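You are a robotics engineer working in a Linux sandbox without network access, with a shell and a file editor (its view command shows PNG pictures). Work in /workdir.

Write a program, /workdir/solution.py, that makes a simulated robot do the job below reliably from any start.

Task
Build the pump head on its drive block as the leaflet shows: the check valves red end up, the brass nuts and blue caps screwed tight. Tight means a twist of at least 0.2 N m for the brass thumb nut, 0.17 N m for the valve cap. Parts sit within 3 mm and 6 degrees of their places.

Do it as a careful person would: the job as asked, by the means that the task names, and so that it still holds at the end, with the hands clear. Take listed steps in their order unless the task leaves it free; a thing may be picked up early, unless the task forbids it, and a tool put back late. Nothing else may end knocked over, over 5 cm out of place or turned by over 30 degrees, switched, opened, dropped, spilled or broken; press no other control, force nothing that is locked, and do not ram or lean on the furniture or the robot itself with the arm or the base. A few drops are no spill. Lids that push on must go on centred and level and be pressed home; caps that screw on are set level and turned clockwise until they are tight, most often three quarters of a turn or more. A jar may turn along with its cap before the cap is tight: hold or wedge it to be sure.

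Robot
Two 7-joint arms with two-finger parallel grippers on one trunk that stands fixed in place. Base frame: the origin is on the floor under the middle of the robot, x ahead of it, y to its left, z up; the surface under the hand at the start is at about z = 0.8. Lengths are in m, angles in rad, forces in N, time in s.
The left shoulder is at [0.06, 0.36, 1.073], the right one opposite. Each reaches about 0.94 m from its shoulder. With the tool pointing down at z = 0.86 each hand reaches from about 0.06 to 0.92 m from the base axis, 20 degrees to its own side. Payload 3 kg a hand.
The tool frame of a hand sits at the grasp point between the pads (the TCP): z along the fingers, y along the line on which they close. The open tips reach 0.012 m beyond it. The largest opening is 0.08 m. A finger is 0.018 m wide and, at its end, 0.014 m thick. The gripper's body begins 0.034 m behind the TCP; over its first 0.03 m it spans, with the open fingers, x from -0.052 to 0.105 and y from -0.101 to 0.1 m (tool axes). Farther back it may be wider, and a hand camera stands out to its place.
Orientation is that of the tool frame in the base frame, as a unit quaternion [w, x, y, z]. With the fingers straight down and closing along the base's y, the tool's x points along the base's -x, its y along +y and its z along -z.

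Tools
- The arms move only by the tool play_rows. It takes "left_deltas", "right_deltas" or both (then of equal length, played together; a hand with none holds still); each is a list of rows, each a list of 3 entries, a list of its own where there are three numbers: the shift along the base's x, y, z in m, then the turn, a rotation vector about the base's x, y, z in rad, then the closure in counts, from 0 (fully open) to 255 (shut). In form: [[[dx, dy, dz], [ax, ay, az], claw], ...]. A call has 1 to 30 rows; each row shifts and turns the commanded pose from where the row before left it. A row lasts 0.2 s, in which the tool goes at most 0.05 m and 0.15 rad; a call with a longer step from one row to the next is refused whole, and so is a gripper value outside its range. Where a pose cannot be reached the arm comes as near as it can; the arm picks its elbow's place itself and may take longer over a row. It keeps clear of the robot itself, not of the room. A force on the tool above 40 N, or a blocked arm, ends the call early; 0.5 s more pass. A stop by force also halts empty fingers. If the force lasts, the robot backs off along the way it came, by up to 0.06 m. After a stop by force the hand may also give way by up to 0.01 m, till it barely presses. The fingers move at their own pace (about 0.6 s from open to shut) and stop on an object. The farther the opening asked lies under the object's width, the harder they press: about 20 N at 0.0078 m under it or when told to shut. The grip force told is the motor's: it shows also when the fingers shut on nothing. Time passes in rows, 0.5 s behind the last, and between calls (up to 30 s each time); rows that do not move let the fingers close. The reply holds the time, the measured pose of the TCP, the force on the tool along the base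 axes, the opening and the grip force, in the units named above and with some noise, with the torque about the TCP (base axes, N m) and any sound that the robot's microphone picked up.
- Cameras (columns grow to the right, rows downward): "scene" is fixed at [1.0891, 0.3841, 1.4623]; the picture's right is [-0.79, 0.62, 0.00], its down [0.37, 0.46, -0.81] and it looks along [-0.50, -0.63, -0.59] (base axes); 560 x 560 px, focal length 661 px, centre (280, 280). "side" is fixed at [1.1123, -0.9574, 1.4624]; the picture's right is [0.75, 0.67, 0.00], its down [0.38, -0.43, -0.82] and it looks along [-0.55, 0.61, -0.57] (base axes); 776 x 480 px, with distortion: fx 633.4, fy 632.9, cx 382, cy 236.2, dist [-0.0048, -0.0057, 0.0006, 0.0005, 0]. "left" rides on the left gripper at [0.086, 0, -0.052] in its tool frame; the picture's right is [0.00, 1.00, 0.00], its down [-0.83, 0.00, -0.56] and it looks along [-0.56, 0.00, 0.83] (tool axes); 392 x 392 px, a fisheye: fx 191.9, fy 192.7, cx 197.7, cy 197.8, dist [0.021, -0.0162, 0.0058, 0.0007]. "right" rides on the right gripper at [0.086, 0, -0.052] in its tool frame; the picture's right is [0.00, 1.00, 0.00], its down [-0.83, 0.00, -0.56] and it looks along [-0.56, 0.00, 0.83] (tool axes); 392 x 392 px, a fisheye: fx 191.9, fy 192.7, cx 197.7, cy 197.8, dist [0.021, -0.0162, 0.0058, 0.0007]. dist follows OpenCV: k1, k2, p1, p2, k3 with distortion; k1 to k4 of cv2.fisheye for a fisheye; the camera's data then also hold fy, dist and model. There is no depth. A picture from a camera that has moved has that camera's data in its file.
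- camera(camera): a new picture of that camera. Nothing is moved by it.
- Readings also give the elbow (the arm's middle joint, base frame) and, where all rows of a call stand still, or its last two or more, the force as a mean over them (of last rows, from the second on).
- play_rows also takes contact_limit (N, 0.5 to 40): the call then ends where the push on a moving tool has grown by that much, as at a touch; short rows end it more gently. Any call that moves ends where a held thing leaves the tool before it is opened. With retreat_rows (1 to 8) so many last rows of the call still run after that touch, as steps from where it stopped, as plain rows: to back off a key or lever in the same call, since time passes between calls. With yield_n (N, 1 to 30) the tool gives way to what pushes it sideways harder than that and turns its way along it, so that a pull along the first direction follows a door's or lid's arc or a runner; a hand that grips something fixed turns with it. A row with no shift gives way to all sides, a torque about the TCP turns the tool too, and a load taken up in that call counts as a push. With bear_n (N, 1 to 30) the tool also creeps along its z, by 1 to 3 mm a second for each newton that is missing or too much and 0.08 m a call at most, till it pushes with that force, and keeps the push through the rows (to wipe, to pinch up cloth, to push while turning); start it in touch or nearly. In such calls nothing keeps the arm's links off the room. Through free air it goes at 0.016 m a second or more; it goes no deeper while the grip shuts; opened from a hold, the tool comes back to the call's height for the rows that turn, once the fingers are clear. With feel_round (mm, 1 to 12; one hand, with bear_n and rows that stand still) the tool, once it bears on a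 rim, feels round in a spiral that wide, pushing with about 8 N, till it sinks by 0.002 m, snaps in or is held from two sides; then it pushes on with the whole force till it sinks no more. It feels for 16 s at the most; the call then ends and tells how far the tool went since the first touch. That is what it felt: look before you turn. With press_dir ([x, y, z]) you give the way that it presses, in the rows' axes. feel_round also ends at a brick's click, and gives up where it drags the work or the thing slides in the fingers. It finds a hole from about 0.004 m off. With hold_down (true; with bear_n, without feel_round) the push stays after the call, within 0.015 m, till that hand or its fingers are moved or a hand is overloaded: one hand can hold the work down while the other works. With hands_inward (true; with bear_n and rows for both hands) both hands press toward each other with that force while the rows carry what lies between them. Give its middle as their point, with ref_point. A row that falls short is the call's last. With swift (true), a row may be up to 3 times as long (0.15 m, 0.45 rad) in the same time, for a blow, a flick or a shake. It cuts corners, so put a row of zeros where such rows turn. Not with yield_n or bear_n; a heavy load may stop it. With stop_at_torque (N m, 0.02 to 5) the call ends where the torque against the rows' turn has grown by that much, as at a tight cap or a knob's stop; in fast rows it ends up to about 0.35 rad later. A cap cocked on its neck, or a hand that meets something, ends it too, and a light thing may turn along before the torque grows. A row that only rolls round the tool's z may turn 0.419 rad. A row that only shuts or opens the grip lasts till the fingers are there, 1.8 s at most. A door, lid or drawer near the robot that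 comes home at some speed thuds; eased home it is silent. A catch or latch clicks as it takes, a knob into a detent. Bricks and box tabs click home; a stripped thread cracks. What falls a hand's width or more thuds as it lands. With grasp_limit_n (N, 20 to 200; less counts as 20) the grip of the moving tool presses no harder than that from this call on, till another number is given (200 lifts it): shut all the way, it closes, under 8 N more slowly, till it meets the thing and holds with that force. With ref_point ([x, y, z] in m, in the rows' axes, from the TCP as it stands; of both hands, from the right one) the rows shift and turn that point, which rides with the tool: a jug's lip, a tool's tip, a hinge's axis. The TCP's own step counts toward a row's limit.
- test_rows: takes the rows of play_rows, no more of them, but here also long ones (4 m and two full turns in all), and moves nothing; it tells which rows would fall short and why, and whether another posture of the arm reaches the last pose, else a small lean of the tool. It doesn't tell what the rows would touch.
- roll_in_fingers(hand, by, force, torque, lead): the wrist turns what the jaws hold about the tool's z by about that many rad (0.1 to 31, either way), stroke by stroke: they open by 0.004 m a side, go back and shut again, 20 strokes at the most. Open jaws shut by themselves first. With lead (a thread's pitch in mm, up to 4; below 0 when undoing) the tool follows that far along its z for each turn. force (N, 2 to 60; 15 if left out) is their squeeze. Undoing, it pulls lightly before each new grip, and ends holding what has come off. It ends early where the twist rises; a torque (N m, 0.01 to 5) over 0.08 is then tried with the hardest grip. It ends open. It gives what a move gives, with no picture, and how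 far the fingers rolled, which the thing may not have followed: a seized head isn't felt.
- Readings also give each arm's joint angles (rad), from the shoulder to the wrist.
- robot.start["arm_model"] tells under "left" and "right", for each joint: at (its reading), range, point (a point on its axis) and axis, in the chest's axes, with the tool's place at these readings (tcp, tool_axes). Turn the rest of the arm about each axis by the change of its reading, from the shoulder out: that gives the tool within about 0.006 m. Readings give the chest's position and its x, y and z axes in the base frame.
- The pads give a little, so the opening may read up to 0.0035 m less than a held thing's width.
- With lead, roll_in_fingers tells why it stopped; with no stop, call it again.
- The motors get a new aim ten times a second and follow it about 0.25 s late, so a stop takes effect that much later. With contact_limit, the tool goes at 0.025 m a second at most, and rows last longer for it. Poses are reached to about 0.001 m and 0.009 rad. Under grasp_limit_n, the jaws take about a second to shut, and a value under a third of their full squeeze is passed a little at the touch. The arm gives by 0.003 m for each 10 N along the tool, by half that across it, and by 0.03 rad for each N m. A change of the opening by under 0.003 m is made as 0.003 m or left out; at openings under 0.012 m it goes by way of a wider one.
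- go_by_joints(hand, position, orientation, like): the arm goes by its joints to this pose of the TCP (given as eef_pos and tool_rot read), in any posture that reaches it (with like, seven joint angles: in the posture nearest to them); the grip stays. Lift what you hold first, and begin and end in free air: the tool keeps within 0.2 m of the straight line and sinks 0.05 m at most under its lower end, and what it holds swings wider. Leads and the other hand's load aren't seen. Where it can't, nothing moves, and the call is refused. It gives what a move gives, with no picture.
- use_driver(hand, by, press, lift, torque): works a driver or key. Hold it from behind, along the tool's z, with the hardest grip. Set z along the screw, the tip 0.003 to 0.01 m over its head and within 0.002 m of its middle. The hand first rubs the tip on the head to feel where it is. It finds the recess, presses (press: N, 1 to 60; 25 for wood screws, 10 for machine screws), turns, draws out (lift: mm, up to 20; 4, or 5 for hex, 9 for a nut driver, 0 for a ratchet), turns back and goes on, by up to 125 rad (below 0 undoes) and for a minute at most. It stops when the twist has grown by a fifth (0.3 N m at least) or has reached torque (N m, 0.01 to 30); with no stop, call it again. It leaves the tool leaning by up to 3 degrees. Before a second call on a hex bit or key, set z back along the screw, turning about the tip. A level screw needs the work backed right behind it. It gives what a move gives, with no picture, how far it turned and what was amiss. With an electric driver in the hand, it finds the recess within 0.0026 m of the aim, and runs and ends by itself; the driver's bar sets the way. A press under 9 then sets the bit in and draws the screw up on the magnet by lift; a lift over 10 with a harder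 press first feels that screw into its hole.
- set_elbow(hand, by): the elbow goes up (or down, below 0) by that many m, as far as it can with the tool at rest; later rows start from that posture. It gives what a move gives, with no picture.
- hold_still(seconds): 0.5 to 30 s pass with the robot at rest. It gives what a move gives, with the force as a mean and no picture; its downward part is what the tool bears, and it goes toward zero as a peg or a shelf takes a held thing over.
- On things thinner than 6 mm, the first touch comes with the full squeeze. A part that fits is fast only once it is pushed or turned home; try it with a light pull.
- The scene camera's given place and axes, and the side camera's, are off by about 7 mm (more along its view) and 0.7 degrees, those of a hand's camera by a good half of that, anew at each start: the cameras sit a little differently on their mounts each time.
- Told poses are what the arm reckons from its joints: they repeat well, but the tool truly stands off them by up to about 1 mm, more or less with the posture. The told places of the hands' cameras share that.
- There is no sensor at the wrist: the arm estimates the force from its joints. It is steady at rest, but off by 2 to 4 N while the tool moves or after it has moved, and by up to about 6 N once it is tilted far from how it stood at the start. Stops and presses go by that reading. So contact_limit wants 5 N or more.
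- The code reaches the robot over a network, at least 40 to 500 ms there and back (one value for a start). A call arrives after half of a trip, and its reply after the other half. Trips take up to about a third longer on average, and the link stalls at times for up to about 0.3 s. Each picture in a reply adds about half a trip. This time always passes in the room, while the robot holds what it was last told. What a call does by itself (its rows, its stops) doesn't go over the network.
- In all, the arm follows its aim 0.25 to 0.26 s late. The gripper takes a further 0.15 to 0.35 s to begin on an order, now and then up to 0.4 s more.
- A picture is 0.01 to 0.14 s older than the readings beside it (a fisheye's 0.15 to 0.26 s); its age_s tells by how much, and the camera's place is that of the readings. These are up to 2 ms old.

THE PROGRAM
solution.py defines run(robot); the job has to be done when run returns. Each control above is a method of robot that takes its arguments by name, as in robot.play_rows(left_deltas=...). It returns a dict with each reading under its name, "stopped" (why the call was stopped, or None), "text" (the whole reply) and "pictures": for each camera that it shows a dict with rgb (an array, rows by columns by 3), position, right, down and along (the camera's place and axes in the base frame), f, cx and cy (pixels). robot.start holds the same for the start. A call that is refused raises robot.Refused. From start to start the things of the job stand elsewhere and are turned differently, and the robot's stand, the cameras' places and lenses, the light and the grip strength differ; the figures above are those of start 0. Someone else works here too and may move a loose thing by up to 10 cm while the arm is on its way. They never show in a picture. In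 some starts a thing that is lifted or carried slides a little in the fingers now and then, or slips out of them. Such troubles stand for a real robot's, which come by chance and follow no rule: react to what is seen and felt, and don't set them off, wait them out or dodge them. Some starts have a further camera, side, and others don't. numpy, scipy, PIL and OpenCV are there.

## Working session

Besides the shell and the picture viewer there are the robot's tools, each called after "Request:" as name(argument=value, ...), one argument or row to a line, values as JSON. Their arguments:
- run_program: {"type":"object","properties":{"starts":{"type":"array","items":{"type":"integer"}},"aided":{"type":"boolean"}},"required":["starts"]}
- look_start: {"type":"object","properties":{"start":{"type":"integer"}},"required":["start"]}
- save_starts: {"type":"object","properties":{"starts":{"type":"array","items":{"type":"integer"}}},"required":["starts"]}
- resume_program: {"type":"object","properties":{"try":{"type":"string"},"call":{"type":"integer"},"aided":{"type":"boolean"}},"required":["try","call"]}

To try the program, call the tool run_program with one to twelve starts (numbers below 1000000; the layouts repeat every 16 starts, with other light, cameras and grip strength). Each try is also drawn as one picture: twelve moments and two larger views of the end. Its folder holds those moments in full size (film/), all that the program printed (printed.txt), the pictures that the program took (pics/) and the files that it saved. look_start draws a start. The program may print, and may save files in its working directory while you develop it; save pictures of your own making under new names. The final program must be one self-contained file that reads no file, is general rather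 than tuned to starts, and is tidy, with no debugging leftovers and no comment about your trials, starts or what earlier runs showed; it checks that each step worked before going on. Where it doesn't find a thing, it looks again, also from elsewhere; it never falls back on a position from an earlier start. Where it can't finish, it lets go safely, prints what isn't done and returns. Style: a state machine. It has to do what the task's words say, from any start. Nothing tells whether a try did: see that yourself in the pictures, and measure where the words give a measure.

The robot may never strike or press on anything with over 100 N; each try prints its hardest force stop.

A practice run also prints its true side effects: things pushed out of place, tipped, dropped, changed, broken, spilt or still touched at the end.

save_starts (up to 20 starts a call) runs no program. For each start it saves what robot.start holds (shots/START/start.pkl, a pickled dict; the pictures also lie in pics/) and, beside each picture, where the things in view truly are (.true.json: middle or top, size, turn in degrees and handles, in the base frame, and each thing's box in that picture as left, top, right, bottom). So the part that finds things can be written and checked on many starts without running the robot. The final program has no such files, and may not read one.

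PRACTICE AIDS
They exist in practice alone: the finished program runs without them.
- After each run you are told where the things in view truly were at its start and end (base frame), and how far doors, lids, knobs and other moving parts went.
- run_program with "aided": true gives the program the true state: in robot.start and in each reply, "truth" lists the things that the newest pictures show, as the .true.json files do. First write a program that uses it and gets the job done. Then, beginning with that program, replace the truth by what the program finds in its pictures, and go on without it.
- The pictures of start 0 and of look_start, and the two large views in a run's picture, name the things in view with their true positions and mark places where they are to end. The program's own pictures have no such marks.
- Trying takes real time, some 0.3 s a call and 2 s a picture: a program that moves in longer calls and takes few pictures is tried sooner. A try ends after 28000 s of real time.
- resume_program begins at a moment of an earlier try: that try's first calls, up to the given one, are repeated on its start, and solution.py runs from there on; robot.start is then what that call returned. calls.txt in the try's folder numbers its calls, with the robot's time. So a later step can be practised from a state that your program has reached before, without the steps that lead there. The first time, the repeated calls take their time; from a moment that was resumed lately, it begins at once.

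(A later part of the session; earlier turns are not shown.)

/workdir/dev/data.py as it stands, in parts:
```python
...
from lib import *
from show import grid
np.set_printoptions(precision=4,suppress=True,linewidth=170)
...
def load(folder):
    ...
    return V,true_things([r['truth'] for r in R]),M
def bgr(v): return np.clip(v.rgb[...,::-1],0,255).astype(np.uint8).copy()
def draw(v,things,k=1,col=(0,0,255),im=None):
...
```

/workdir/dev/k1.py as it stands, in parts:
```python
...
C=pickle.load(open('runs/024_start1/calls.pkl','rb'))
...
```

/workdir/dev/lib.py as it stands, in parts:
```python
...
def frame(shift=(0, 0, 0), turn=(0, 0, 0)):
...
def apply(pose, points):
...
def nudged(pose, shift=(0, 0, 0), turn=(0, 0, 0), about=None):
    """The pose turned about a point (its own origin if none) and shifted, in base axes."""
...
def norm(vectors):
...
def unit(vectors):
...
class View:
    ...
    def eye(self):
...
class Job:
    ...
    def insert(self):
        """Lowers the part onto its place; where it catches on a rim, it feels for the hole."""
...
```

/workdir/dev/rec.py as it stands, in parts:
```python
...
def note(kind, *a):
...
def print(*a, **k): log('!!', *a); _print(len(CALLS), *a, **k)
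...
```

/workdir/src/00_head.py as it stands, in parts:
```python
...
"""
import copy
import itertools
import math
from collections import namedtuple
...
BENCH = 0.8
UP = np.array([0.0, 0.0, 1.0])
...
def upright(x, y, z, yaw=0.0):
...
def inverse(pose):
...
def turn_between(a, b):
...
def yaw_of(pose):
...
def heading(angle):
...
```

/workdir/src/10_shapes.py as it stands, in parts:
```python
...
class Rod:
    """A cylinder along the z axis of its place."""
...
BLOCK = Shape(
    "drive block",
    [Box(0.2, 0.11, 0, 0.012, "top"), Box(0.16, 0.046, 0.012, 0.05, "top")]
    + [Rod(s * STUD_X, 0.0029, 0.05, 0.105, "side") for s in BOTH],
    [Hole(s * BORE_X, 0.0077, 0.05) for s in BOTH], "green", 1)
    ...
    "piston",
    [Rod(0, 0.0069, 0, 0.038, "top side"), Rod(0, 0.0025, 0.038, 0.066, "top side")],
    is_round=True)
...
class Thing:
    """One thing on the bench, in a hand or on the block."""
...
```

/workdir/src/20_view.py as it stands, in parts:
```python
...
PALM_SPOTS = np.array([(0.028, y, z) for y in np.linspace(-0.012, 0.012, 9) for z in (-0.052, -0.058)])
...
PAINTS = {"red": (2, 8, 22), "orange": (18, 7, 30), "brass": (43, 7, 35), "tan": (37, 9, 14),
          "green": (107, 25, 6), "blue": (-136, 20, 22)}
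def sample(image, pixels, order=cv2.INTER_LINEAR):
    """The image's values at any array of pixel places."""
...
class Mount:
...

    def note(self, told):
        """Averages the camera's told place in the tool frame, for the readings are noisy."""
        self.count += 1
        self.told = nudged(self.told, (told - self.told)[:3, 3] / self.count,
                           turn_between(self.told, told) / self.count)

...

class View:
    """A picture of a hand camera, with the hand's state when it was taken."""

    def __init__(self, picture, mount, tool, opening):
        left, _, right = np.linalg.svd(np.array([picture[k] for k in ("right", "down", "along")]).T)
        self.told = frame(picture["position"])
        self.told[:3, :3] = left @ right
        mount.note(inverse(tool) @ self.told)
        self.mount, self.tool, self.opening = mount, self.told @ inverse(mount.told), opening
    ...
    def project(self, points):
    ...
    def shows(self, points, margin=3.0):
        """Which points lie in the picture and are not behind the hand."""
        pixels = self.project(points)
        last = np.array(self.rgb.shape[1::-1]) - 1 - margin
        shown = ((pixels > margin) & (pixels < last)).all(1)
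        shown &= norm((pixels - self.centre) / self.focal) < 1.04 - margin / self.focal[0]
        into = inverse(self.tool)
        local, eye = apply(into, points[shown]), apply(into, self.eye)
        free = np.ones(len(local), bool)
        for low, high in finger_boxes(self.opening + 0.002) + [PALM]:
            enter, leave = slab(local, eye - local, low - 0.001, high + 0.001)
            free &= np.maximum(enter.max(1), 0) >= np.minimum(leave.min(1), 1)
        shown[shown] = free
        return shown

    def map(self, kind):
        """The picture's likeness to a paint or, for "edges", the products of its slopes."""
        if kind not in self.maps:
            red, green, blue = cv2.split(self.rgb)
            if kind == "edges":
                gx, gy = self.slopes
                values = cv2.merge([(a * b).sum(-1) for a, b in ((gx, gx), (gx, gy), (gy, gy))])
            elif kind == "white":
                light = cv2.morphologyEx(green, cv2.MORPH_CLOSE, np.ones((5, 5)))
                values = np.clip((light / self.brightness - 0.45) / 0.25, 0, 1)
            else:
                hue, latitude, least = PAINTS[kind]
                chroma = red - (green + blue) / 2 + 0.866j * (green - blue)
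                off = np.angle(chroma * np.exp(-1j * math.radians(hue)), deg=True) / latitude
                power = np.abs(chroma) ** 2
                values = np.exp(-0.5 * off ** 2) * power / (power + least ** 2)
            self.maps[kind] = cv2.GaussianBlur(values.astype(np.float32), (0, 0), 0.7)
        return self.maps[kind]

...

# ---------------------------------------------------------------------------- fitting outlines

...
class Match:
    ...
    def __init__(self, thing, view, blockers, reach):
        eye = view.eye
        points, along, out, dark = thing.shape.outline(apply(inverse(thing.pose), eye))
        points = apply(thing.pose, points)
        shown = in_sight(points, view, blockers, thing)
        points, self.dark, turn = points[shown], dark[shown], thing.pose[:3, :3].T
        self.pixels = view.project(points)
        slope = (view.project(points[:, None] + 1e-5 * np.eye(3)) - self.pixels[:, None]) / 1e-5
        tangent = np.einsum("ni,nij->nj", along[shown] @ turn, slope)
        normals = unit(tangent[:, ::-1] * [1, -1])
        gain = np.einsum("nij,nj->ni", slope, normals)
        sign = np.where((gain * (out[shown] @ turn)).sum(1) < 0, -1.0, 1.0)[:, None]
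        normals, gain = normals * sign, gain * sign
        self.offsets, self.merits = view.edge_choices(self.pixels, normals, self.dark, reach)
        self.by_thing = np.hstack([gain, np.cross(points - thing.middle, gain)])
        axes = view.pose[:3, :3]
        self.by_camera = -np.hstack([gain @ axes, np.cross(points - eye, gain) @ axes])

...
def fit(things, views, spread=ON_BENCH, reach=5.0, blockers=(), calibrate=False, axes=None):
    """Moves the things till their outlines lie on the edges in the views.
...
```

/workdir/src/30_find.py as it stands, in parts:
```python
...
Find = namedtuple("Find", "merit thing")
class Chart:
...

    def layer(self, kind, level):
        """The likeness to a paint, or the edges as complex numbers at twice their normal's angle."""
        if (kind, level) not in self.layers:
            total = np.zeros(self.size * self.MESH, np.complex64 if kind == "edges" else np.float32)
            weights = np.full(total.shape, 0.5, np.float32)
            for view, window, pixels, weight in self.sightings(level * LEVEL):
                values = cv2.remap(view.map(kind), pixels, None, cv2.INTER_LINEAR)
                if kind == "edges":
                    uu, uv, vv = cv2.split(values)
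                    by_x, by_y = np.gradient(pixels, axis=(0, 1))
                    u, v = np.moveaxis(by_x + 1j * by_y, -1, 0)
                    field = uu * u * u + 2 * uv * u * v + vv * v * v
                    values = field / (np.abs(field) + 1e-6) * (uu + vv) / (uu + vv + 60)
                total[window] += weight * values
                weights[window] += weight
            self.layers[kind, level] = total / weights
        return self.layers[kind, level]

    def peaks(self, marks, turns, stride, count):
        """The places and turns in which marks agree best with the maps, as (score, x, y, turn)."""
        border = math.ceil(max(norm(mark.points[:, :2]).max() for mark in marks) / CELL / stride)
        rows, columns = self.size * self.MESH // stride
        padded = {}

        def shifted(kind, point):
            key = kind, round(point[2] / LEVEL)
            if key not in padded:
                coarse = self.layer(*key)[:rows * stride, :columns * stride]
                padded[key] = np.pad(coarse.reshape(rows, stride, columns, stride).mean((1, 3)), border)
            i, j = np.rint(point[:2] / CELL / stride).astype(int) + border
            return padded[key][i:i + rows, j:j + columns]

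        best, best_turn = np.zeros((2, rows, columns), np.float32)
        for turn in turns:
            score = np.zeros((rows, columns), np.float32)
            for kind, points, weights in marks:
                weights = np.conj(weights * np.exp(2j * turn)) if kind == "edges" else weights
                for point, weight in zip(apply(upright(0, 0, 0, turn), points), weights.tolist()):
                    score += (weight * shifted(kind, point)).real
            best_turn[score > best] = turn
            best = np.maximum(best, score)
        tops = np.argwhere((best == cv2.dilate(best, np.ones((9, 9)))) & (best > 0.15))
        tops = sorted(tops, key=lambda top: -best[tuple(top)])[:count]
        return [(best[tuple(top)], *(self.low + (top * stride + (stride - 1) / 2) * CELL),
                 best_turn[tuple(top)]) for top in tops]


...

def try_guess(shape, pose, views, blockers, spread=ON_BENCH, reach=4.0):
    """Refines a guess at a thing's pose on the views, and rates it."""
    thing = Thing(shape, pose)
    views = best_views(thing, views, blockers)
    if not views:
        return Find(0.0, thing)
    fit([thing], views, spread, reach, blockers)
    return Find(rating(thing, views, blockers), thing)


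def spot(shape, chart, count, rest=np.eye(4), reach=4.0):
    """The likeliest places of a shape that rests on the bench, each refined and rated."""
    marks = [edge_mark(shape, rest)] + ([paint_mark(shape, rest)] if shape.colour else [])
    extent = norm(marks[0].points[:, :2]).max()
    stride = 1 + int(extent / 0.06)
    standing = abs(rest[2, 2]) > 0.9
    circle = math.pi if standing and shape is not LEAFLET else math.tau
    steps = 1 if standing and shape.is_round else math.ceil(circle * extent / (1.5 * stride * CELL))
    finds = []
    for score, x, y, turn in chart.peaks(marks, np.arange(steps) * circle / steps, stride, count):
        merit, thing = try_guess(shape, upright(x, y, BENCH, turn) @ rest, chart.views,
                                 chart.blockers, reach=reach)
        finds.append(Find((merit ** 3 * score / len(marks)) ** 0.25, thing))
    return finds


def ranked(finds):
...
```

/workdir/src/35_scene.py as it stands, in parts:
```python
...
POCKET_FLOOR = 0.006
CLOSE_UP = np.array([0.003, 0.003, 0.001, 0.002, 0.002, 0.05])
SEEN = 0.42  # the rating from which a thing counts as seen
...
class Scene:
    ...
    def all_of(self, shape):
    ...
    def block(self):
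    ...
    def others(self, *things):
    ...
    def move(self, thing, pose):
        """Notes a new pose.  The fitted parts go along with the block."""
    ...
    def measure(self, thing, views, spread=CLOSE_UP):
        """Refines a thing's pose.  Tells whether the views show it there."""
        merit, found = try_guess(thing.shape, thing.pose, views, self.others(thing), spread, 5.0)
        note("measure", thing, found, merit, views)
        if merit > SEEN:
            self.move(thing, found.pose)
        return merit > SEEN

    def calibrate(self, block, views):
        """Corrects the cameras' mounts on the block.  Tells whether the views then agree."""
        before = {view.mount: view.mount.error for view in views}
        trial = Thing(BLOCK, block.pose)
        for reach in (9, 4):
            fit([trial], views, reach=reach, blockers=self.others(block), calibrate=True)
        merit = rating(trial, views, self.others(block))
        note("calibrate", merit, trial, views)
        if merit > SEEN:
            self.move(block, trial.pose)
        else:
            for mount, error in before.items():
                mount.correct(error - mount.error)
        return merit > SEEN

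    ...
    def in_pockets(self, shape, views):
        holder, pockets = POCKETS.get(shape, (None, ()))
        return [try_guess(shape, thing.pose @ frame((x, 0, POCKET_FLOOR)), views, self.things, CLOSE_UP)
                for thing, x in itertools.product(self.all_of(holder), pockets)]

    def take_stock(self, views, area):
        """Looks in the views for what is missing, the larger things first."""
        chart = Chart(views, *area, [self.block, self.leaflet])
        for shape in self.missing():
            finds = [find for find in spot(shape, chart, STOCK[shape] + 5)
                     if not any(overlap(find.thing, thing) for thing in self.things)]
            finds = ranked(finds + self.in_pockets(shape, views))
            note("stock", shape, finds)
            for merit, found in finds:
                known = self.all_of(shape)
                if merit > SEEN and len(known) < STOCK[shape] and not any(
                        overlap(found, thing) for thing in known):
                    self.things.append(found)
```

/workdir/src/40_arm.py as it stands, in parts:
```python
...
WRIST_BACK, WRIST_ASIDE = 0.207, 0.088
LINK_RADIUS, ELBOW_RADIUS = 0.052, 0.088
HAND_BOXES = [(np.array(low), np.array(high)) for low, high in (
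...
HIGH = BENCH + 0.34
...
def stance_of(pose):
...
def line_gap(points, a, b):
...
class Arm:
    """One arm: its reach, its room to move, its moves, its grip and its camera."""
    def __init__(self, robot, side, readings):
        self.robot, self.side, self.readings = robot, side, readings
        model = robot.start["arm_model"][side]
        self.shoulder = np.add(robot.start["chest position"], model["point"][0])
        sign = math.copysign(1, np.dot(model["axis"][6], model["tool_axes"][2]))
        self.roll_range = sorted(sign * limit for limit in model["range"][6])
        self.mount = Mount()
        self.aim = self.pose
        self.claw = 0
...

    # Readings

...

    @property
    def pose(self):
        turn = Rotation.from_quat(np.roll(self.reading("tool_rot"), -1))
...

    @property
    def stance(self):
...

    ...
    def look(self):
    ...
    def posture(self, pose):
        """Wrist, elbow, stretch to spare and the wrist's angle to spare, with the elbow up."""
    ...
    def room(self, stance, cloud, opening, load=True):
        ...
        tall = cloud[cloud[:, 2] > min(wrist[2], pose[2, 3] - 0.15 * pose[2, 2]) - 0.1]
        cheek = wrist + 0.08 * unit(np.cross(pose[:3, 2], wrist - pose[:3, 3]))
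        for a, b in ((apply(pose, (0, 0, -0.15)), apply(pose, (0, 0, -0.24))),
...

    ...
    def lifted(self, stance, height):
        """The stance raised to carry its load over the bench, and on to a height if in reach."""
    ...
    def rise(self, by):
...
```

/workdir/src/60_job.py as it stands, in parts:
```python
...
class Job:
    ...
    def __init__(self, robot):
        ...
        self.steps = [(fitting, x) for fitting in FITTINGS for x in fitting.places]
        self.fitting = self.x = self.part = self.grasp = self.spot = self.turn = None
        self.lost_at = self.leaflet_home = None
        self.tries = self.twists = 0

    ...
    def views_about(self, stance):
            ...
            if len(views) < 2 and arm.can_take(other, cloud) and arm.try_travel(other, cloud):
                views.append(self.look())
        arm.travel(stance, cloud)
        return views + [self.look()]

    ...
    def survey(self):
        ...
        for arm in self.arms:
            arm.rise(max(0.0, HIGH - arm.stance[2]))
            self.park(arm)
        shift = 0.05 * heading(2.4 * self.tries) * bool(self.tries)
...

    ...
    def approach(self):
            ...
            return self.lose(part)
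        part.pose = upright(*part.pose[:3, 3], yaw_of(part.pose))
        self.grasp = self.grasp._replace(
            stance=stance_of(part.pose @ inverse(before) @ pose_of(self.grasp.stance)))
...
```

View /workdir/runs/024_start1/film.png

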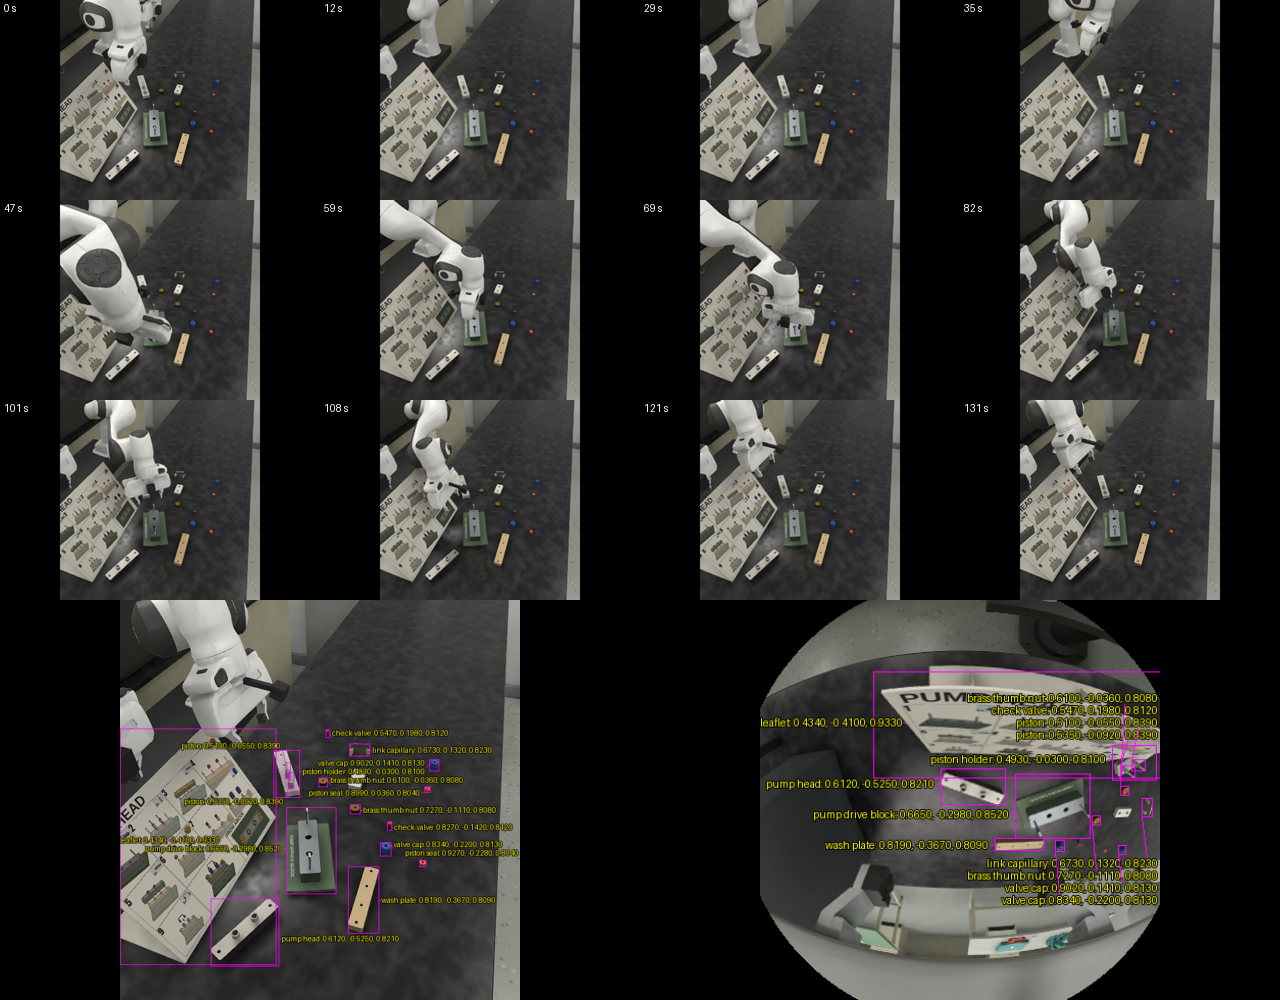

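```bash
cd /workdir; sed -i 's/^from show import grid/from show import grid\nimport lib; lib.note=lambda *a: None/' dev/data.py; export OMP_NUM_THREADS=1; python3 dev/k1.py
```

```text
[[ 0.0175 -0.9998  0.      0.434 ]
 [ 0.9998  0.0175  0.     -0.412 ]
 [ 0.      0.      1.      0.8   ]
 [ 0.      0.      0.      1.    ]]
[[ 0.0193 -0.9998 -0.0062  0.4354]
 [ 0.9998  0.0193 -0.0002 -0.4106]
 [ 0.0003 -0.0062  1.      0.8026]
 [ 0.      0.      0.      1.    ]]
34 wrist [ 0.5085 -0.1909  1.1317] [ 0.5042 -0.1941  1.1306] elbow [0.2658 0.1176 1.1471] [0.2587 0.1121 1.1485] [0.266, 0.118, 1.1471] stretch 0.007 room (np.float64(0.02), np.float64(0.1336696588423909))
36 wrist [ 0.5363 -0.1445  1.1264] [ 0.5288 -0.1509  1.1261] elbow [0.2862 0.1526 1.1846] [0.2666 0.1349 1.1883] [0.2861, 0.153, 1.1849] stretch 0.024 room (np.float64(0.02), np.float64(0.1335882489830138))
38 wrist [ 0.5055 -0.1747  1.1092] [ 0.4888 -0.184   1.1038] elbow [0.2877 0.1466 1.169 ] [0.2506 0.1183 1.1821] [0.2878, 0.147, 1.169] stretch 0.026 room (np.float64(0.02), np.float64(0.1240258741971556))
41 wrist [ 0.5412 -0.1518  1.1391] [ 0.5355 -0.1568  1.1383] elbow [0.2841 0.1434 1.1705] [0.2706 0.1311 1.1727] [0.2841, 0.1429, 1.1699] stretch 0.014 room (np.float64(0.02), np.float64(0.15212008040438085))
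43 wrist [ 0.4667 -0.2071  1.1404] [ 0.453  -0.214   1.1361] elbow [0.2661 0.1287 1.1761] [0.233  0.1074 1.1867] [0.2658, 0.1289, 1.1758] stretch 0.021 room (np.float64(0.02), np.float64(0.13910487178358644))
[[ 0.06    0.36    1.0729]
 [ 0.06    0.36    1.0729]
 [ 0.2632  0.1831  1.238 ]
 [ 0.2661  0.1287  1.1761]
 [ 0.4667 -0.2071  1.1404]
 [ 0.4667 -0.2071  1.1404]
 [ 0.527  -0.2928  1.0498]]
[[ 0.      0.     -1.    ]
 [ 0.6564  0.7543  0.    ]
 [-0.6432  0.5596 -0.5226]
 [ 0.7649  0.5003 -0.4057]
 [-0.4169  0.8647  0.2801]
 [ 0.8983  0.3449  0.2723]
 [-0.3002  0.0293  0.9534]]
[ 0.557  -0.2957  0.9545]
0.10291160133372491 [ 0.3849 -0.1996  1.0659]
[[ 0.0197 -0.0912  0.06  ]
 [ 0.0201 -0.093   0.0607]
 [ 0.0063 -0.0968  0.0542]
 [ 0.0068 -0.0987  0.0549]
 [ 0.0124 -0.0878  0.0735]
 [ 0.0129 -0.0896  0.0742]
 [-0.007  -0.1025  0.0485]
 [-0.0009 -0.0935  0.0677]] [ 0.384  -0.0547  0.0618]
```

```bash
cd /workdir; cat > dev/k2.py <<'E'
import sys; sys.path.insert(0,'/workdir/dev')
from data import *
E=[]
for s in (1,2,3,7,9,13,15):
    S=pickle.load(open(f'shots/{s}/start.pkl','rb'))
    class Rb: start=S
    def fk(side,q):
        m=S['arm_model'][side]; T=np.eye(4); P=[]; A=[]
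        for i in range(7):
            p=np.add(m['point'][i],S['chest position']); a=np.array(m['axis'][i])
            P.append(apply(T,p)); A.append(T[:3,:3]@a)
            T=T@frame(p,a*(q[i]-m['at'][i]))@frame(-p)
        return np.array(P),np.array(A)
    for i,c in enumerate(pickle.load(open(f'runs/024_start{s}/calls.pkl','rb'))):
        if c['control']!='play_rows' or c['tag'] in('screw','tighten','pick'): continue
        side=c['side']; P,A=fk(side,c['reply'][side+'_joint angles']); arm=Arm(Rb,side,c['reply']); w,e,st,an=arm.posture(c['pose'])
        cheek=w+0.08*unit(np.cross(c['pose'][:3,2],w-c['pose'][:3,3])); tc=P[5]-0.08*A[5]
        E.append((s,i,side=='left',norm(w-P[5]),norm(e-P[3]),(P[3]-e)[2],norm(cheek-tc),(tc-cheek)[2],st,stance_of(c['pose'])[4]))
E=np.array(E); print(len(E))
for k,n in ((3,'wrist'),(4,'elbow'),(5,'elbow z'),(6,'cheek'),(7,'cheek z')): print(n,np.percentile(E[:,k],[0,1,10,50,90,99,100]).round(3))
print(E[np.argsort(-E[:,6])[:10]].round(3))
E
export OMP_NUM_THREADS=1; python3 dev/k2.py; cat dev/plans.py
```

```text
1126
wrist [0.    0.    0.001 0.006 0.021 0.042 0.054]
elbow [0.    0.    0.002 0.013 0.066 0.147 0.201]
elbow z [-0.092 -0.052 -0.013 -0.001  0.     0.     0.008]
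cheek [0.099 0.128 0.148 0.161 0.175 0.196 0.207]
cheek z [-0.055 -0.046 -0.036  0.     0.045  0.066  0.104]
[[ 15.    890.      0.      0.054   0.201  -0.084   0.207  -0.015   0.161  -0.113]
 [ 15.    864.      0.      0.047   0.201  -0.092   0.202   0.      0.132  -0.   ]
 [ 15.    950.      0.      0.047   0.18   -0.068   0.201   0.052   0.16    0.298]
 [  7.    259.      1.      0.045   0.133  -0.027   0.2    -0.017   0.037   0.298]
 [ 15.    895.      0.      0.044   0.158  -0.052   0.199  -0.016   0.162  -0.113]
 [ 15.    893.      0.      0.044   0.149  -0.045   0.199  -0.016   0.16   -0.113]
 [ 15.    896.      0.      0.044   0.158  -0.052   0.199  -0.016   0.162  -0.113]
 [ 15.    894.      0.      0.043   0.149  -0.045   0.198  -0.016   0.16   -0.113]
 [ 15.    900.      0.      0.042   0.161  -0.06    0.198   0.001   0.125  -0.003]
 [ 15.    878.      0.      0.042   0.177  -0.087   0.198  -0.001   0.089   0.002]]
"""plans every part of a layout on its own, and the routes for it"""
import sys,os,time,importlib.util,numpy as np,math
sys.path.insert(0,'/workdir/dev'); from mock import Mock
spec=importlib.util.spec_from_file_location('sol','/workdir/solution.py'); S=importlib.util.module_from_spec(spec); spec.loader.exec_module(S)
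S.note=lambda *a:None
def setup(n):
    m=Mock(n%16); j=S.Job(m); j.scene.things=S.true_things([m.start['truth']]); j.arm=j.arms[0]
    if not j.scene.all_of(S.LEAFLET): j.scene.things.append(S.Thing(S.LEAFLET,S.upright(.974,.408,.8,-1.57)))
    j.builder=j.nearest_arm(j.scene.block.middle)
    return j
def plan_all(j,limit=99):
    out=[]
    while j.steps:
        j.part=None; j.choose(); t=time.time(); st=j.plan(); t=time.time()-t; g=j.grasp; p=j.part
        r=min(S.norm((p.middle-a.shoulder)[:2]) for a in j.arms); name=f"{p.shape.name.split()[-1]}({p.middle[0]:.2f},{p.middle[1]:.2f},r{r:.2f})"+(f' {t:.0f}s' if t>2 else '')
        if st.__name__=='move_leaflet':
            L=j.scene.leaflet; j.leaflet_home=L.pose; arm=j.nearest_arm(L.middle)
            try: w=S.leaflet_way(arm,L,L.pose,S.ASIDE,j.scene.cloud(L)); out.append(f"LEAFLET for {name} {w[0].round(2)}")
            except S.Trouble as e: out.append(f'**{e}')
            L.pose=S.leaflet_track(L.pose,S.ASIDE); continue
        if st.__name__!='approach': out.append(f"**{name} {st.__name__}"+('(nospot)' if g else ''))
        elif j.spot is not None: out.append(f"{name} {g.arm.side[0]} l{g.stance[4]:.2f}"+(f" ROLL{g.stance[5]:.2f}" if g.stance[5] else '')+f"->({j.spot[0,3]:.2f},{j.spot[1,3]:.2f})")
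        elif g.stance[4]: out.append(f"{name} direct l{g.stance[4]:.2f}")
        p.pose=j.place_at(j.fitting.seat); p.fitted=True; j.steps.pop(0)
    if j.leaflet_home is not None:
        L=j.scene.leaflet
        try: w=S.leaflet_way(j.nearest_arm(L.middle),L,j.leaflet_home,0,j.scene.cloud(L)); out.append(f"BACK {w[0].round(2)}")
        except S.Trouble as e: out.append(f'**back {e}')
    return out
if __name__=='__main__':
  for n in map(int,sys.argv[1:]):
    j=setup(n); t0=time.time(); out=plan_all(j)
    print(n,f'{time.time()-t0:.0f}s','; '.join(out),flush=True)
```

```bash
cd /workdir; cat >> dev/k1.py <<'E'
print('----')
c=C[43]; p=c['aim'].copy(); arm=Arm(Rb,'left',c['reply'])
for k,(d,t,_) in enumerate(c['args']['left_deltas']):
    p=nudged(p,d,t); w,e,st,an=arm.posture(p)
    if k>17 or k%4==0: print(k+1,stance_of(p).round(3),w.round(3),round(st,3),round(line_gap(cl,w,e).min(),3))
print(c['reply']['text'][-700:])
E
export OMP_NUM_THREADS=1; python3 dev/k1.py | sed -n '/----/,$p'; ls runs/024_start1/film; python3 -c "
import cv2,glob,numpy as np
f=sorted(glob.glob('/workdir/runs/024_start1/film/*'))
cv2.imwrite('/workdir/v/a.png',np.hstack([cv2.imread(f[i]) for i in (5,8,9)]))"
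```

```text
----
1 [ 0.629 -0.261  0.966  2.183 -0.267  0.   ] [ 0.539 -0.155  1.142] 0.013 0.165
5 [ 0.606 -0.247  0.964  1.659 -0.133  0.   ] [ 0.543 -0.156  1.16 ] 0.007 0.173
9 [ 0.583 -0.233  0.963  1.136 -0.     0.   ] [ 0.525 -0.167  1.17 ] 0.01 0.165
13 [ 0.56  -0.219  0.962  0.612  0.133  0.   ] [ 0.484 -0.165  1.166] 0.038 0.144
17 [ 0.537 -0.205  0.96   0.089  0.267  0.   ] [ 0.438 -0.136  1.149] 0.092 0.118
19 [ 0.532 -0.202  0.96  -0.042  0.3    0.   ] [ 0.427 -0.124  1.143] 0.108 0.116
20 [ 0.54  -0.232  0.963 -0.042  0.3    0.   ] [ 0.436 -0.154  1.147] 0.078 0.106
21 [ 0.549 -0.263  0.966 -0.042  0.3    0.   ] [ 0.445 -0.185  1.15 ] 0.048 0.104
22 [ 0.557 -0.293  0.969 -0.042  0.3    0.   ] [ 0.453 -0.215  1.153] 0.018 0.103
23 [ 0.557 -0.293  0.969 -0.042  0.3    0.   ] [ 0.453 -0.215  1.153] 0.018 0.103
24 [ 0.557 -0.293  0.949 -0.042  0.3    0.   ] [ 0.453 -0.215  1.133] 0.02 0.087
25 [ 0.557 -0.293  0.929 -0.042  0.3    0.   ] [ 0.454 -0.214  1.113] 0.022 0.073
26 [ 0.557 -0.293  0.909 -0.042  0.3    0.   ] [ 0.455 -0.214  1.093] 0.022 0.062
27 [ 0.557 -0.293  0.909 -0.042  0.3    0.   ] [ 0.455 -0.214  1.093] 0.022 0.062
28 [ 0.557 -0.293  0.909 -0.042  0.3    0.   ] [ 0.455 -0.214  1.093] 0.022 0.062
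29 [ 0.557 -0.293  0.909 -0.042  0.3    0.   ] [ 0.455 -0.214  1.093] 0.022 0.062
808]
right_tool_rot: [0.002, -0.002, 1.0, 0.001]
right_force: [-1.6, 0.0, -0.2]
right_ft_torque: [0.01, -0.05, 0.01]
right_grip_width: 0.0799
right_gripper_force: 0.0
right_joint angles: [-0.044, -0.394, -0.34, 2.175, -0.131, 1.34, -0.332]
right_elbow: [0.0088, -0.3851, 1.395]
left joints allow a turn about the tool's z of: [1.745, -4.189]
the left forearm leant on something, up to 39 N
chest position: [-0.0001, 0.0001, 1.0729]
chest axes: [[1.0, 0.0, 0.0001], [0.0, 1.0, -0.0001], [-0.0001, 0.0001, 1.0]]
hardest press of base, trunk or arm so far: 36 N
stops so far: 1
stopped in row 26 (left hand): the arm was blocked (forearm on something outside); the commanded pose is now the measured one
00_0s.png
01_12s.png
02_29s.png
03_35s.png
04_47s.png
05_59s.png
06_69s.png
07_82s.png
08_101s.png
09_108s.png
10_121s.png
11_131s.png
```

View /workdir/v/a.png

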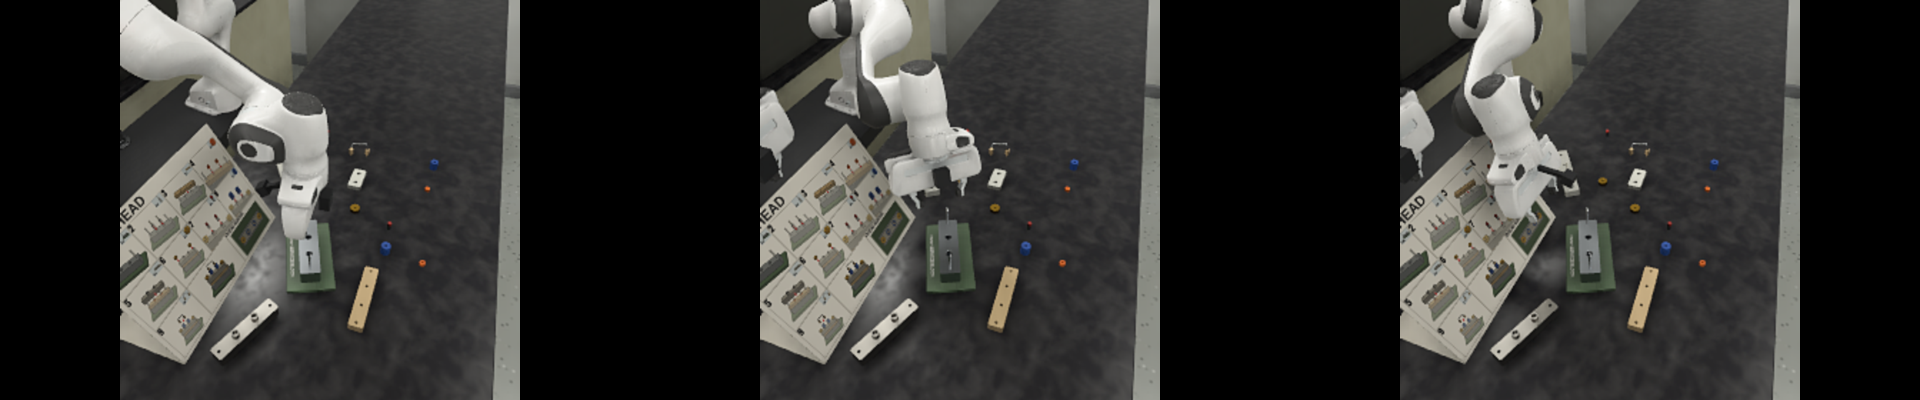

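```bash
cd /workdir; python3 - <<'E'
import re
def sub(f,a,b,n=1):
    s=open(f).read(); assert s.count(a)>=1,(f,a); 
    if n: assert s.count(a)==n,(f,a,s.count(a))
    open(f,'w').write(s.replace(a,b))
sub('src/00_head.py','import copy\n','import copy\nimport functools\n')
sub('src/10_shapes.py','[Rod(0, 0.0069, 0, 0.038, "top side"), Rod(0, 0.0025, 0.038, 0.066, "top side")]','[Rod(0, 0.0068, 0, 0.036, "top side"), Rod(0, 0.0025, 0.036, 0.066, "top side")]')
# pictures: keep the pixels small, and the maps in bounded caches
s=open('src/20_view.py').read()
a=s.index('class View:'); b=s.index('# ---------------------------------------------------------------------------- fitting outlines')
new='''class Picture:
    """Pixels, with their colours balanced on the white palm of the hand, and maps made of them."""

    def __init__(self, rgb, palm):
        self.pixels = np.ascontiguousarray(np.asarray(rgb)[..., :3], np.uint8)
        white = np.median(sample(self.pixels, palm), 0) + 1
        self.brightness = white.mean()
        self.gains = (self.brightness / white).astype(np.float32)

    @functools.lru_cache(maxsize=12)
    def slopes(self):
        smooth = cv2.GaussianBlur(self.pixels * self.gains, (0, 0), 0.6)
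        return [cv2.Scharr(smooth, -1, *way, scale=1 / 32) for way in ((1, 0), (0, 1))]

    @functools.lru_cache(maxsize=40)
    def map(self, kind):
        """The likeness to a paint or, for "edges", the products of the slopes."""
        red, green, blue = cv2.split(self.pixels * self.gains)
        if kind == "edges":
            gx, gy = self.slopes()
            values = cv2.merge([(a * b).sum(-1) for a, b in ((gx, gx), (gx, gy), (gy, gy))])
        elif kind == "white":
            light = cv2.morphologyEx(green, cv2.MORPH_CLOSE, np.ones((5, 5)))
            values = np.clip((light / self.brightness - 0.45) / 0.25, 0, 1)
        else:
            hue, latitude, least = PAINTS[kind]
            chroma = red - (green + blue) / 2 + 0.866j * (green - blue)
            off = np.angle(chroma * np.exp(-1j * math.radians(hue)), deg=True) / latitude
            power = np.abs(chroma) ** 2
            values = np.exp(-0.5 * off ** 2) * power / (power + least ** 2)
        return cv2.GaussianBlur(values.astype(np.float32), (0, 0), 0.7)

    def edge_choices(self, pixels, normals, dark, reach):
        """Edges across each normal, within `reach` pixels: their offsets and their merits."""
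        steps = np.arange(-math.ceil(2 * reach) - 1, math.ceil(2 * reach) + 2) / 2
        places = pixels[:, None] + steps[:, None] * normals[:, None]
        gx, gy = (sample(slope, places, cv2.INTER_CUBIC) for slope in self.slopes())
        nx, ny = normals[:, 0, None, None], normals[:, 1, None, None]
        across = gx * nx + gy * ny
        strength = norm(across)
        before, here, after = strength[:, :-2], strength[:, 1:-1], strength[:, 2:]
        peak = (here > before) & (here >= after)
        peak &= ~dark[:, None] | (across.sum(-1)[:, 1:-1] > 0)
        offsets = steps[1:-1] + peak * 0.25 * (after - before) / np.maximum(
            2 * here - before - after, 1e-6)
        clean = np.maximum(here - 1.2 * norm(gx * ny - gy * nx)[:, 1:-1] - 2.0, 0)
        return offsets, peak * clean / (clean + 8.0)


class View:
    """A picture of a hand camera, with the hand's state when it was taken."""

    def __init__(self, shot, mount, tool, opening):
        left, _, right = np.linalg.svd(np.array([shot[k] for k in ("right", "down", "along")]).T)
        self.told = frame(shot["position"])
        self.told[:3, :3] = left @ right
        mount.remember(inverse(tool) @ self.told)
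        self.mount, self.tool, self.opening = mount, self.told @ inverse(mount.told), opening
        self.focal = np.array([shot["f"], shot["fy"]])
        self.centre = np.array([shot["cx"], shot["cy"]])
        self.lens = np.append(np.asarray(shot["dist"])[3::-1], 1.0)
        self.picture = Picture(shot["rgb"], self.project(apply(self.tool, PALM_SPOTS)))

'''
old=s[a:b]
keep=old[old.index('    @property\n    def pose(self):'):old.index('    def map(self, kind):')].rstrip()+'\n\n\n'
s=s[:a]+new+keep+s[b:]
s=s.replace('self.rgb.shape[1::-1]','self.picture.pixels.shape[1::-1]').replace('view.edge_choices(','view.picture.edge_choices(').replace('def note(self, told)','def remember(self, told)')
open('src/20_view.py','w').write(s)
sub('src/30_find.py','view.map(kind)','view.picture.map(kind)',2)
sub('src/30_find.py','''    def layer(self, kind, level):
        """The likeness to a paint, or the edges as complex numbers at twice their normal's angle."""
        if (kind, level) not in self.layers:''','''    def layer(self, kind, level, stride):
        """The likeness to a paint, or the edges as complex numbers at twice their normal's angle."""
        if (kind, level, stride) not in self.layers:''')
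sub('src/30_find.py','''            self.layers[kind, level] = total / weights
        return self.layers[kind, level]''','''            rows, columns = self.size * self.MESH // stride
            cells = (total / weights)[:rows * stride, :columns * stride]
            self.layers[kind, level, stride] = cells.reshape(rows, stride, columns, stride).mean((1, 3))
        return self.layers[kind, level, stride]''')
sub('src/30_find.py','''                coarse = self.layer(*key)[:rows * stride, :columns * stride]
                padded[key] = np.pad(coarse.reshape(rows, stride, columns, stride).mean((1, 3)), border)''','''                padded[key] = np.pad(self.layer(*key, stride), border)''')
sub('src/30_find.py','''        for turn in turns:
            score''','''        for kind, points, _ in marks:
            for point in points:
                shifted(kind, point)
        for turn in turns:
            score''')
sub('src/30_find.py','''        for kind, points, _ in marks:
            for point in points:
                shifted(kind, point)
''','')
# scene
sub('src/35_scene.py','''        merit, found = try_guess(thing.shape, thing.pose, views, self.others(thing), spread, 5.0)
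        note("measure", thing, found, merit, views)
        if merit > SEEN:
            self.move(thing, found.pose)
        return merit > SEEN
''','''        shifts = [0 * UP] + [0.004 * way for way in heading(np.arange(6)) if spread[0] > 0.002]
        merit, found = ranked(try_guess(thing.shape, nudged(thing.pose, shift), views, self.others(thing), spread, 5.0)
                              for shift in shifts)[0]
        note("measure", thing, found, merit, views)
        if merit > SEEN:
            self.move(thing, levelled(found, thing.pose))
        return merit > SEEN
''')
sub('src/35_scene.py','''        trial = Thing(BLOCK, block.pose)
        for reach in (9, 4):
            fit([trial], views, reach=reach, blockers=self.others(block), calibrate=True)''','''        trial = Thing(BLOCK, upright(*block.pose[:2, 3], BENCH, yaw_of(block.pose)))
        for reach in (9, 4):
            fit([trial], views, FLAT_ON_BENCH, reach, self.others(block), calibrate=True)''')
sub('src/35_scene.py','CLOSE_UP = np.array([0.003, 0.003, 0.001, 0.002, 0.002, 0.05])','FLAT_ON_BENCH = np.array([0.01, 0.01, 0.00001, 0.0001, 0.0001, 0.2])\nCLOSE_UP = np.array([0.003, 0.003, 0.0005, 0.002, 0.002, 0.05])')
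sub('src/30_find.py','''def try_guess(''','''def levelled(thing, pose):
    """The pose, slid and turned on its support to where the thing has been measured."""
    middle = apply(pose, thing.shape.middle)
    return nudged(pose, (thing.middle - middle) * [1, 1, 0], turn_between(pose, thing.pose) * UP, middle)


def try_guess(''')
sub('src/30_find.py','''        merit, thing = try_guess(shape, upright(x, y, BENCH, turn) @ rest, chart.views,
                                 chart.blockers, reach=reach)
''','''        guess = upright(x, y, BENCH, turn) @ rest
        merit, thing = try_guess(shape, guess, chart.views, chart.blockers, reach=reach)
        thing.pose = levelled(thing, guess)
''')
sub('src/35_scene.py','''        return [try_guess(shape, thing.pose @ frame((x, 0, POCKET_FLOOR)), views, self.things, CLOSE_UP)
                for thing, x in itertools.product(self.all_of(holder), pockets)]''','''        for thing, x in itertools.product(self.all_of(holder), pockets):
            guess = thing.pose @ frame((x, 0, POCKET_FLOOR))
            merit, found = try_guess(shape, guess, views, self.things, CLOSE_UP)
            yield Find(merit, Thing(shape, levelled(found, guess)))''')
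sub('src/35_scene.py','ranked(finds + self.in_pockets(shape, views))','ranked([*finds, *self.in_pockets(shape, views)])')
# arm
sub('src/40_arm.py','cheek = wrist + 0.08 * unit(np.cross(pose[:3, 2], wrist - pose[:3, 3]))','cheek = wrist - self.outward * 0.09 * unit(np.cross(pose[:3, 2], wrist - pose[:3, 3]))')
sub('src/40_arm.py','''        sign = math.copysign(1, np.dot''','''        self.outward = math.copysign(1, self.shoulder[1])
        sign = math.copysign(1, np.dot''')
sub('src/40_arm.py','LINK_RADIUS, ELBOW_RADIUS = 0.052, 0.088','LINK_RADIUS, ELBOW_RADIUS = 0.058, 0.088')
# job
sub('src/60_job.py','''            arm.rise(max(0.0, HIGH - arm.stance[2]))
''','''            arm.rise(arm.lifted(arm.stance, HIGH)[2] - arm.stance[2])
''')
sub('src/60_job.py','''        part.pose = upright(*part.pose[:3, 3], yaw_of(part.pose))
        self.grasp =''','''        self.grasp =''')
sub('src/60_job.py','''        self.look()
        self.twists = 0''','''        self.twists = 0''')
sub('dev/data.py','def bgr(v): return np.clip(v.rgb[...,::-1],0,255)','def bgr(v): return np.clip((v.picture.pixels*v.picture.gains)[...,::-1],0,255)')
E
dev/build.sh dev/rec.py; export OMP_NUM_THREADS=1; python3 dev/s2.py | grep piston | head -12; cat dev/mock.py | head -80; cat dev/blind.py
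```

```text
15 piston -0.5:0.62|-1:0.43 -0.2:0.51|-1:0.45 +0.0:0.63|-1:0.54 -0.5:0.66|-1:0.48 -0.2:0.51|-1:0.38 -0.5:0.43|-2:0.40
15 piston -0.5:0.65|-1:0.38 -0.5:0.65|-2:0.47 -0.2:0.65|-1:0.38 +0.0:0.61|-1:0.45
15 piston -0.7:0.61|-1:0.50 -0.7:0.62|-1:0.53 -0.7:0.67|-1:0.53 -1.0:0.62|-1:0.60 -1.0:0.51|-1:0.47 -0.7:0.61|-1:0.46
2 piston -1.0:0.66|-1:0.65 -0.2:0.63|-1:0.32
2 piston -0.5:0.61|-1:0.42 -0.7:0.61|-1:0.49 -0.2:0.43|-1:0.43
2 piston -0.7:0.59|-2:0.52 -0.7:0.59|-1:0.47 -0.7:0.61|-1:0.47 -1.0:0.60|-1:0.54 -0.7:0.50|-2:0.46 -1.0:0.37|-2:0.47
2 piston -0.7:0.72|-1:0.57 -0.5:0.61|-1:0.49 -0.5:0.65|-1:0.54 -0.7:0.63|-1:0.51 -0.7:0.54|-2:0.51 -0.7:0.56|-1:0.57 -1.0:0.49|-1:0.57
3 piston -0.5:0.55|-2:0.49 -0.2:0.58|-2:0.44 -0.2:0.64|-2:0.42 -0.2:0.54|-2:0.46 -0.2:0.57|-1:0.42 -0.2:0.63|-1:0.42 -0.5:0.68|-2:0.48
3 piston -0.7:0.66|-2:0.50 -0.7:0.70|-1:0.54 -1.0:0.66|-1:0.59 -0.7:0.64|-1:0.45 -0.7:0.70|-1:0.51 -0.5:0.52|-2:0.52
3 piston +0.0:0.59|-1:0.35 +0.0:0.44|-1:0.38
3 piston -0.5:0.56|-2:0.32 -0.7:0.67|-1:0.54
3 piston -0.5:0.58|-1:0.47 -0.5:0.63|-2:0.45 -0.2:0.65|-1:0.40 -0.5:0.64|-2:0.41 -0.5:0.71|-2:0.49
"""kinematic stand-in for the robot, to catch plain bugs before a real run"""
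import pickle, json, glob, numpy as np, sys
from scipy.spatial.transform import Rotation as Rot
class Mock:
    class Refused(Exception): pass
    def __init__(s,n):
        s.start=pickle.load(open(f'/workdir/shots/{n}/start.pkl','rb'))
        s.start['truth']=[t for f in glob.glob(f'/workdir/shots/{n}/pics/*.true.json') for t in json.load(open(f))['things']]
        s.r={k:v for k,v in s.start.items() if k not in('pictures','arm_model','truth')}; s.calls=0; s.job=None
    def play_rows(s,**k):
        s.calls+=1
        if s.calls>2200: raise TimeoutError
        for h in('left','right'):
            rows=k.get(h+'_deltas')
            if not rows: continue
            assert 1<=len(rows)<=30; json.dumps(k)
            p=np.array(s.r[h+'_eef_pos']); R=Rot.from_quat(np.roll(s.r[h+'_tool_rot'],-1))
            for d,a,c in rows:
                assert np.linalg.norm(d)<=.05 and (np.linalg.norm(a)<=.15 or np.linalg.norm(a)<=.41 and np.linalg.norm(a[:2])<.02),(d,a)
                p=p+d; R=Rot.from_rotvec(a)*R
            s.r[h+'_eef_pos']=p.tolist(); s.r[h+'_tool_rot']=np.roll(R.as_quat(),1).tolist(); s.r[h+'_grip_width']=.08*(1-c/255); s.r['time_s']+=.2*len(rows)+.7
            j=s.job(); s.r[h+'_gripper_force']=0
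            if c==255 and j.part and j.grasp and j.steps: s.r[h+'_grip_width']=j.grasp.width; s.r[h+'_gripper_force']=20
            s.r[h+'_force']=[0,0,40 if sys._getframe(4).f_code.co_name=='press' else 0]
            if s.r[h+'_force'][2]: s.r[h+'_eef_pos'][2]-=.006
        return dict(s.r,pictures={},text='',stopped='the torque' if 'stop_at_torque' in k else None)
    def set_elbow(s,**k): return dict(s.r,pictures={},text='')
    def roll_in_fingers(s,**k): return dict(s.r,pictures={},text='')
    def test_rows(s,**k): return dict(text='every row is in reach')
    def hold_still(s,**k): return dict(s.r,pictures={},text='')
    def camera(s,camera):
        s.calls+=1; p=dict(s.start['pictures'][camera]); p['rgb']=p['rgb']*0
        R0=Rot.from_quat(np.roll(s.start[camera+'_tool_rot'],-1)); R=Rot.from_quat(np.roll(s.r[camera+'_tool_rot'],-1))*R0.inv()
        p['position']=R.apply(np.subtract(p['position'],s.start[camera+'_eef_pos']))+s.r[camera+'_eef_pos']
        for k in('right','down','along'): p[k]=R.apply(p[k])
        return dict(pictures={camera:p},stopped=None,text='',truth=s.start['truth'])
if __name__=='__main__':
    import runpy,time,os
    os.makedirs('/tmp/mock',exist_ok=True); os.chdir('/tmp/mock')
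    g=runpy.run_path('/workdir/solution.py')
    for n in map(int,sys.argv[1:]):
        m=Mock(n); t=time.time(); g['run'](m); print(n,'calls',m.calls,'sim',round(m.r['time_s']),'cpu',round(time.time()-t,1),len(g['REC'])); g['REC'].clear()
"""mock run of the motion logic: vision always agrees"""
import sys,os,time,io,contextlib,importlib.util,numpy as np
sys.path.insert(0,'/workdir/dev'); from mock import Mock
os.makedirs('/tmp/mock',exist_ok=True); os.chdir('/tmp/mock')
spec=importlib.util.spec_from_file_location('sol','/workdir/solution.py'); S=importlib.util.module_from_spec(spec); spec.loader.exec_module(S)
S.fit=lambda *a,**k:None; S.support=S.rating=lambda *a,**k:1.0; S.Job.check_hold=lambda s,v:s.arm.hold; S.save_rec=lambda:None
S.Scene.measure=lambda *a,**k:True; S.Scene.calibrate=lambda *a,**k:True; S.Scene.take_stock=S.Scene.check_stock=lambda *a,**k:None
S.find_leaflet=lambda v,a:S.JOB[0].scene.leaflet
S.note=lambda k,*a: S.log('  ',k,*a) if k=='sector' else None
for n in map(int,sys.argv[1:]):
    m=Mock(n); m.job=lambda:S.JOB[0]; t=time.time(); out=io.StringIO()
    def landmarks(s,views):
        s.things=S.true_things([m.start['truth']])
        if not s.all_of(S.LEAFLET): s.things.append(S.Thing(S.LEAFLET,S.upright(.974,.408,.8,-1.57)))
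    S.Scene.find_landmarks=landmarks
    with contextlib.redirect_stdout(out):
        try: S.run(m)
        except TimeoutError: print('TIMEOUT')
    L=out.getvalue().splitlines()
    print(n,'calls',m.calls,'sim',round(m.r['time_s']),'cpu',round(time.time()-t,1),'pics',len(S.REC),'setdowns',sum('SET_DOWN' in l for l in S.LOG),'sectors',[round(float(l.split()[3])-float(l.split()[2]),1) for l in S.LOG if 'sector' in l])
    for l in L[:7]: print('    ',l[:170],flush=True)
    open(f'/tmp/mock/log{n}.txt','w').write('\n'.join(S.LOG))
    S.REC.clear(); S.CALLS.clear(); S.LOG.clear()
```

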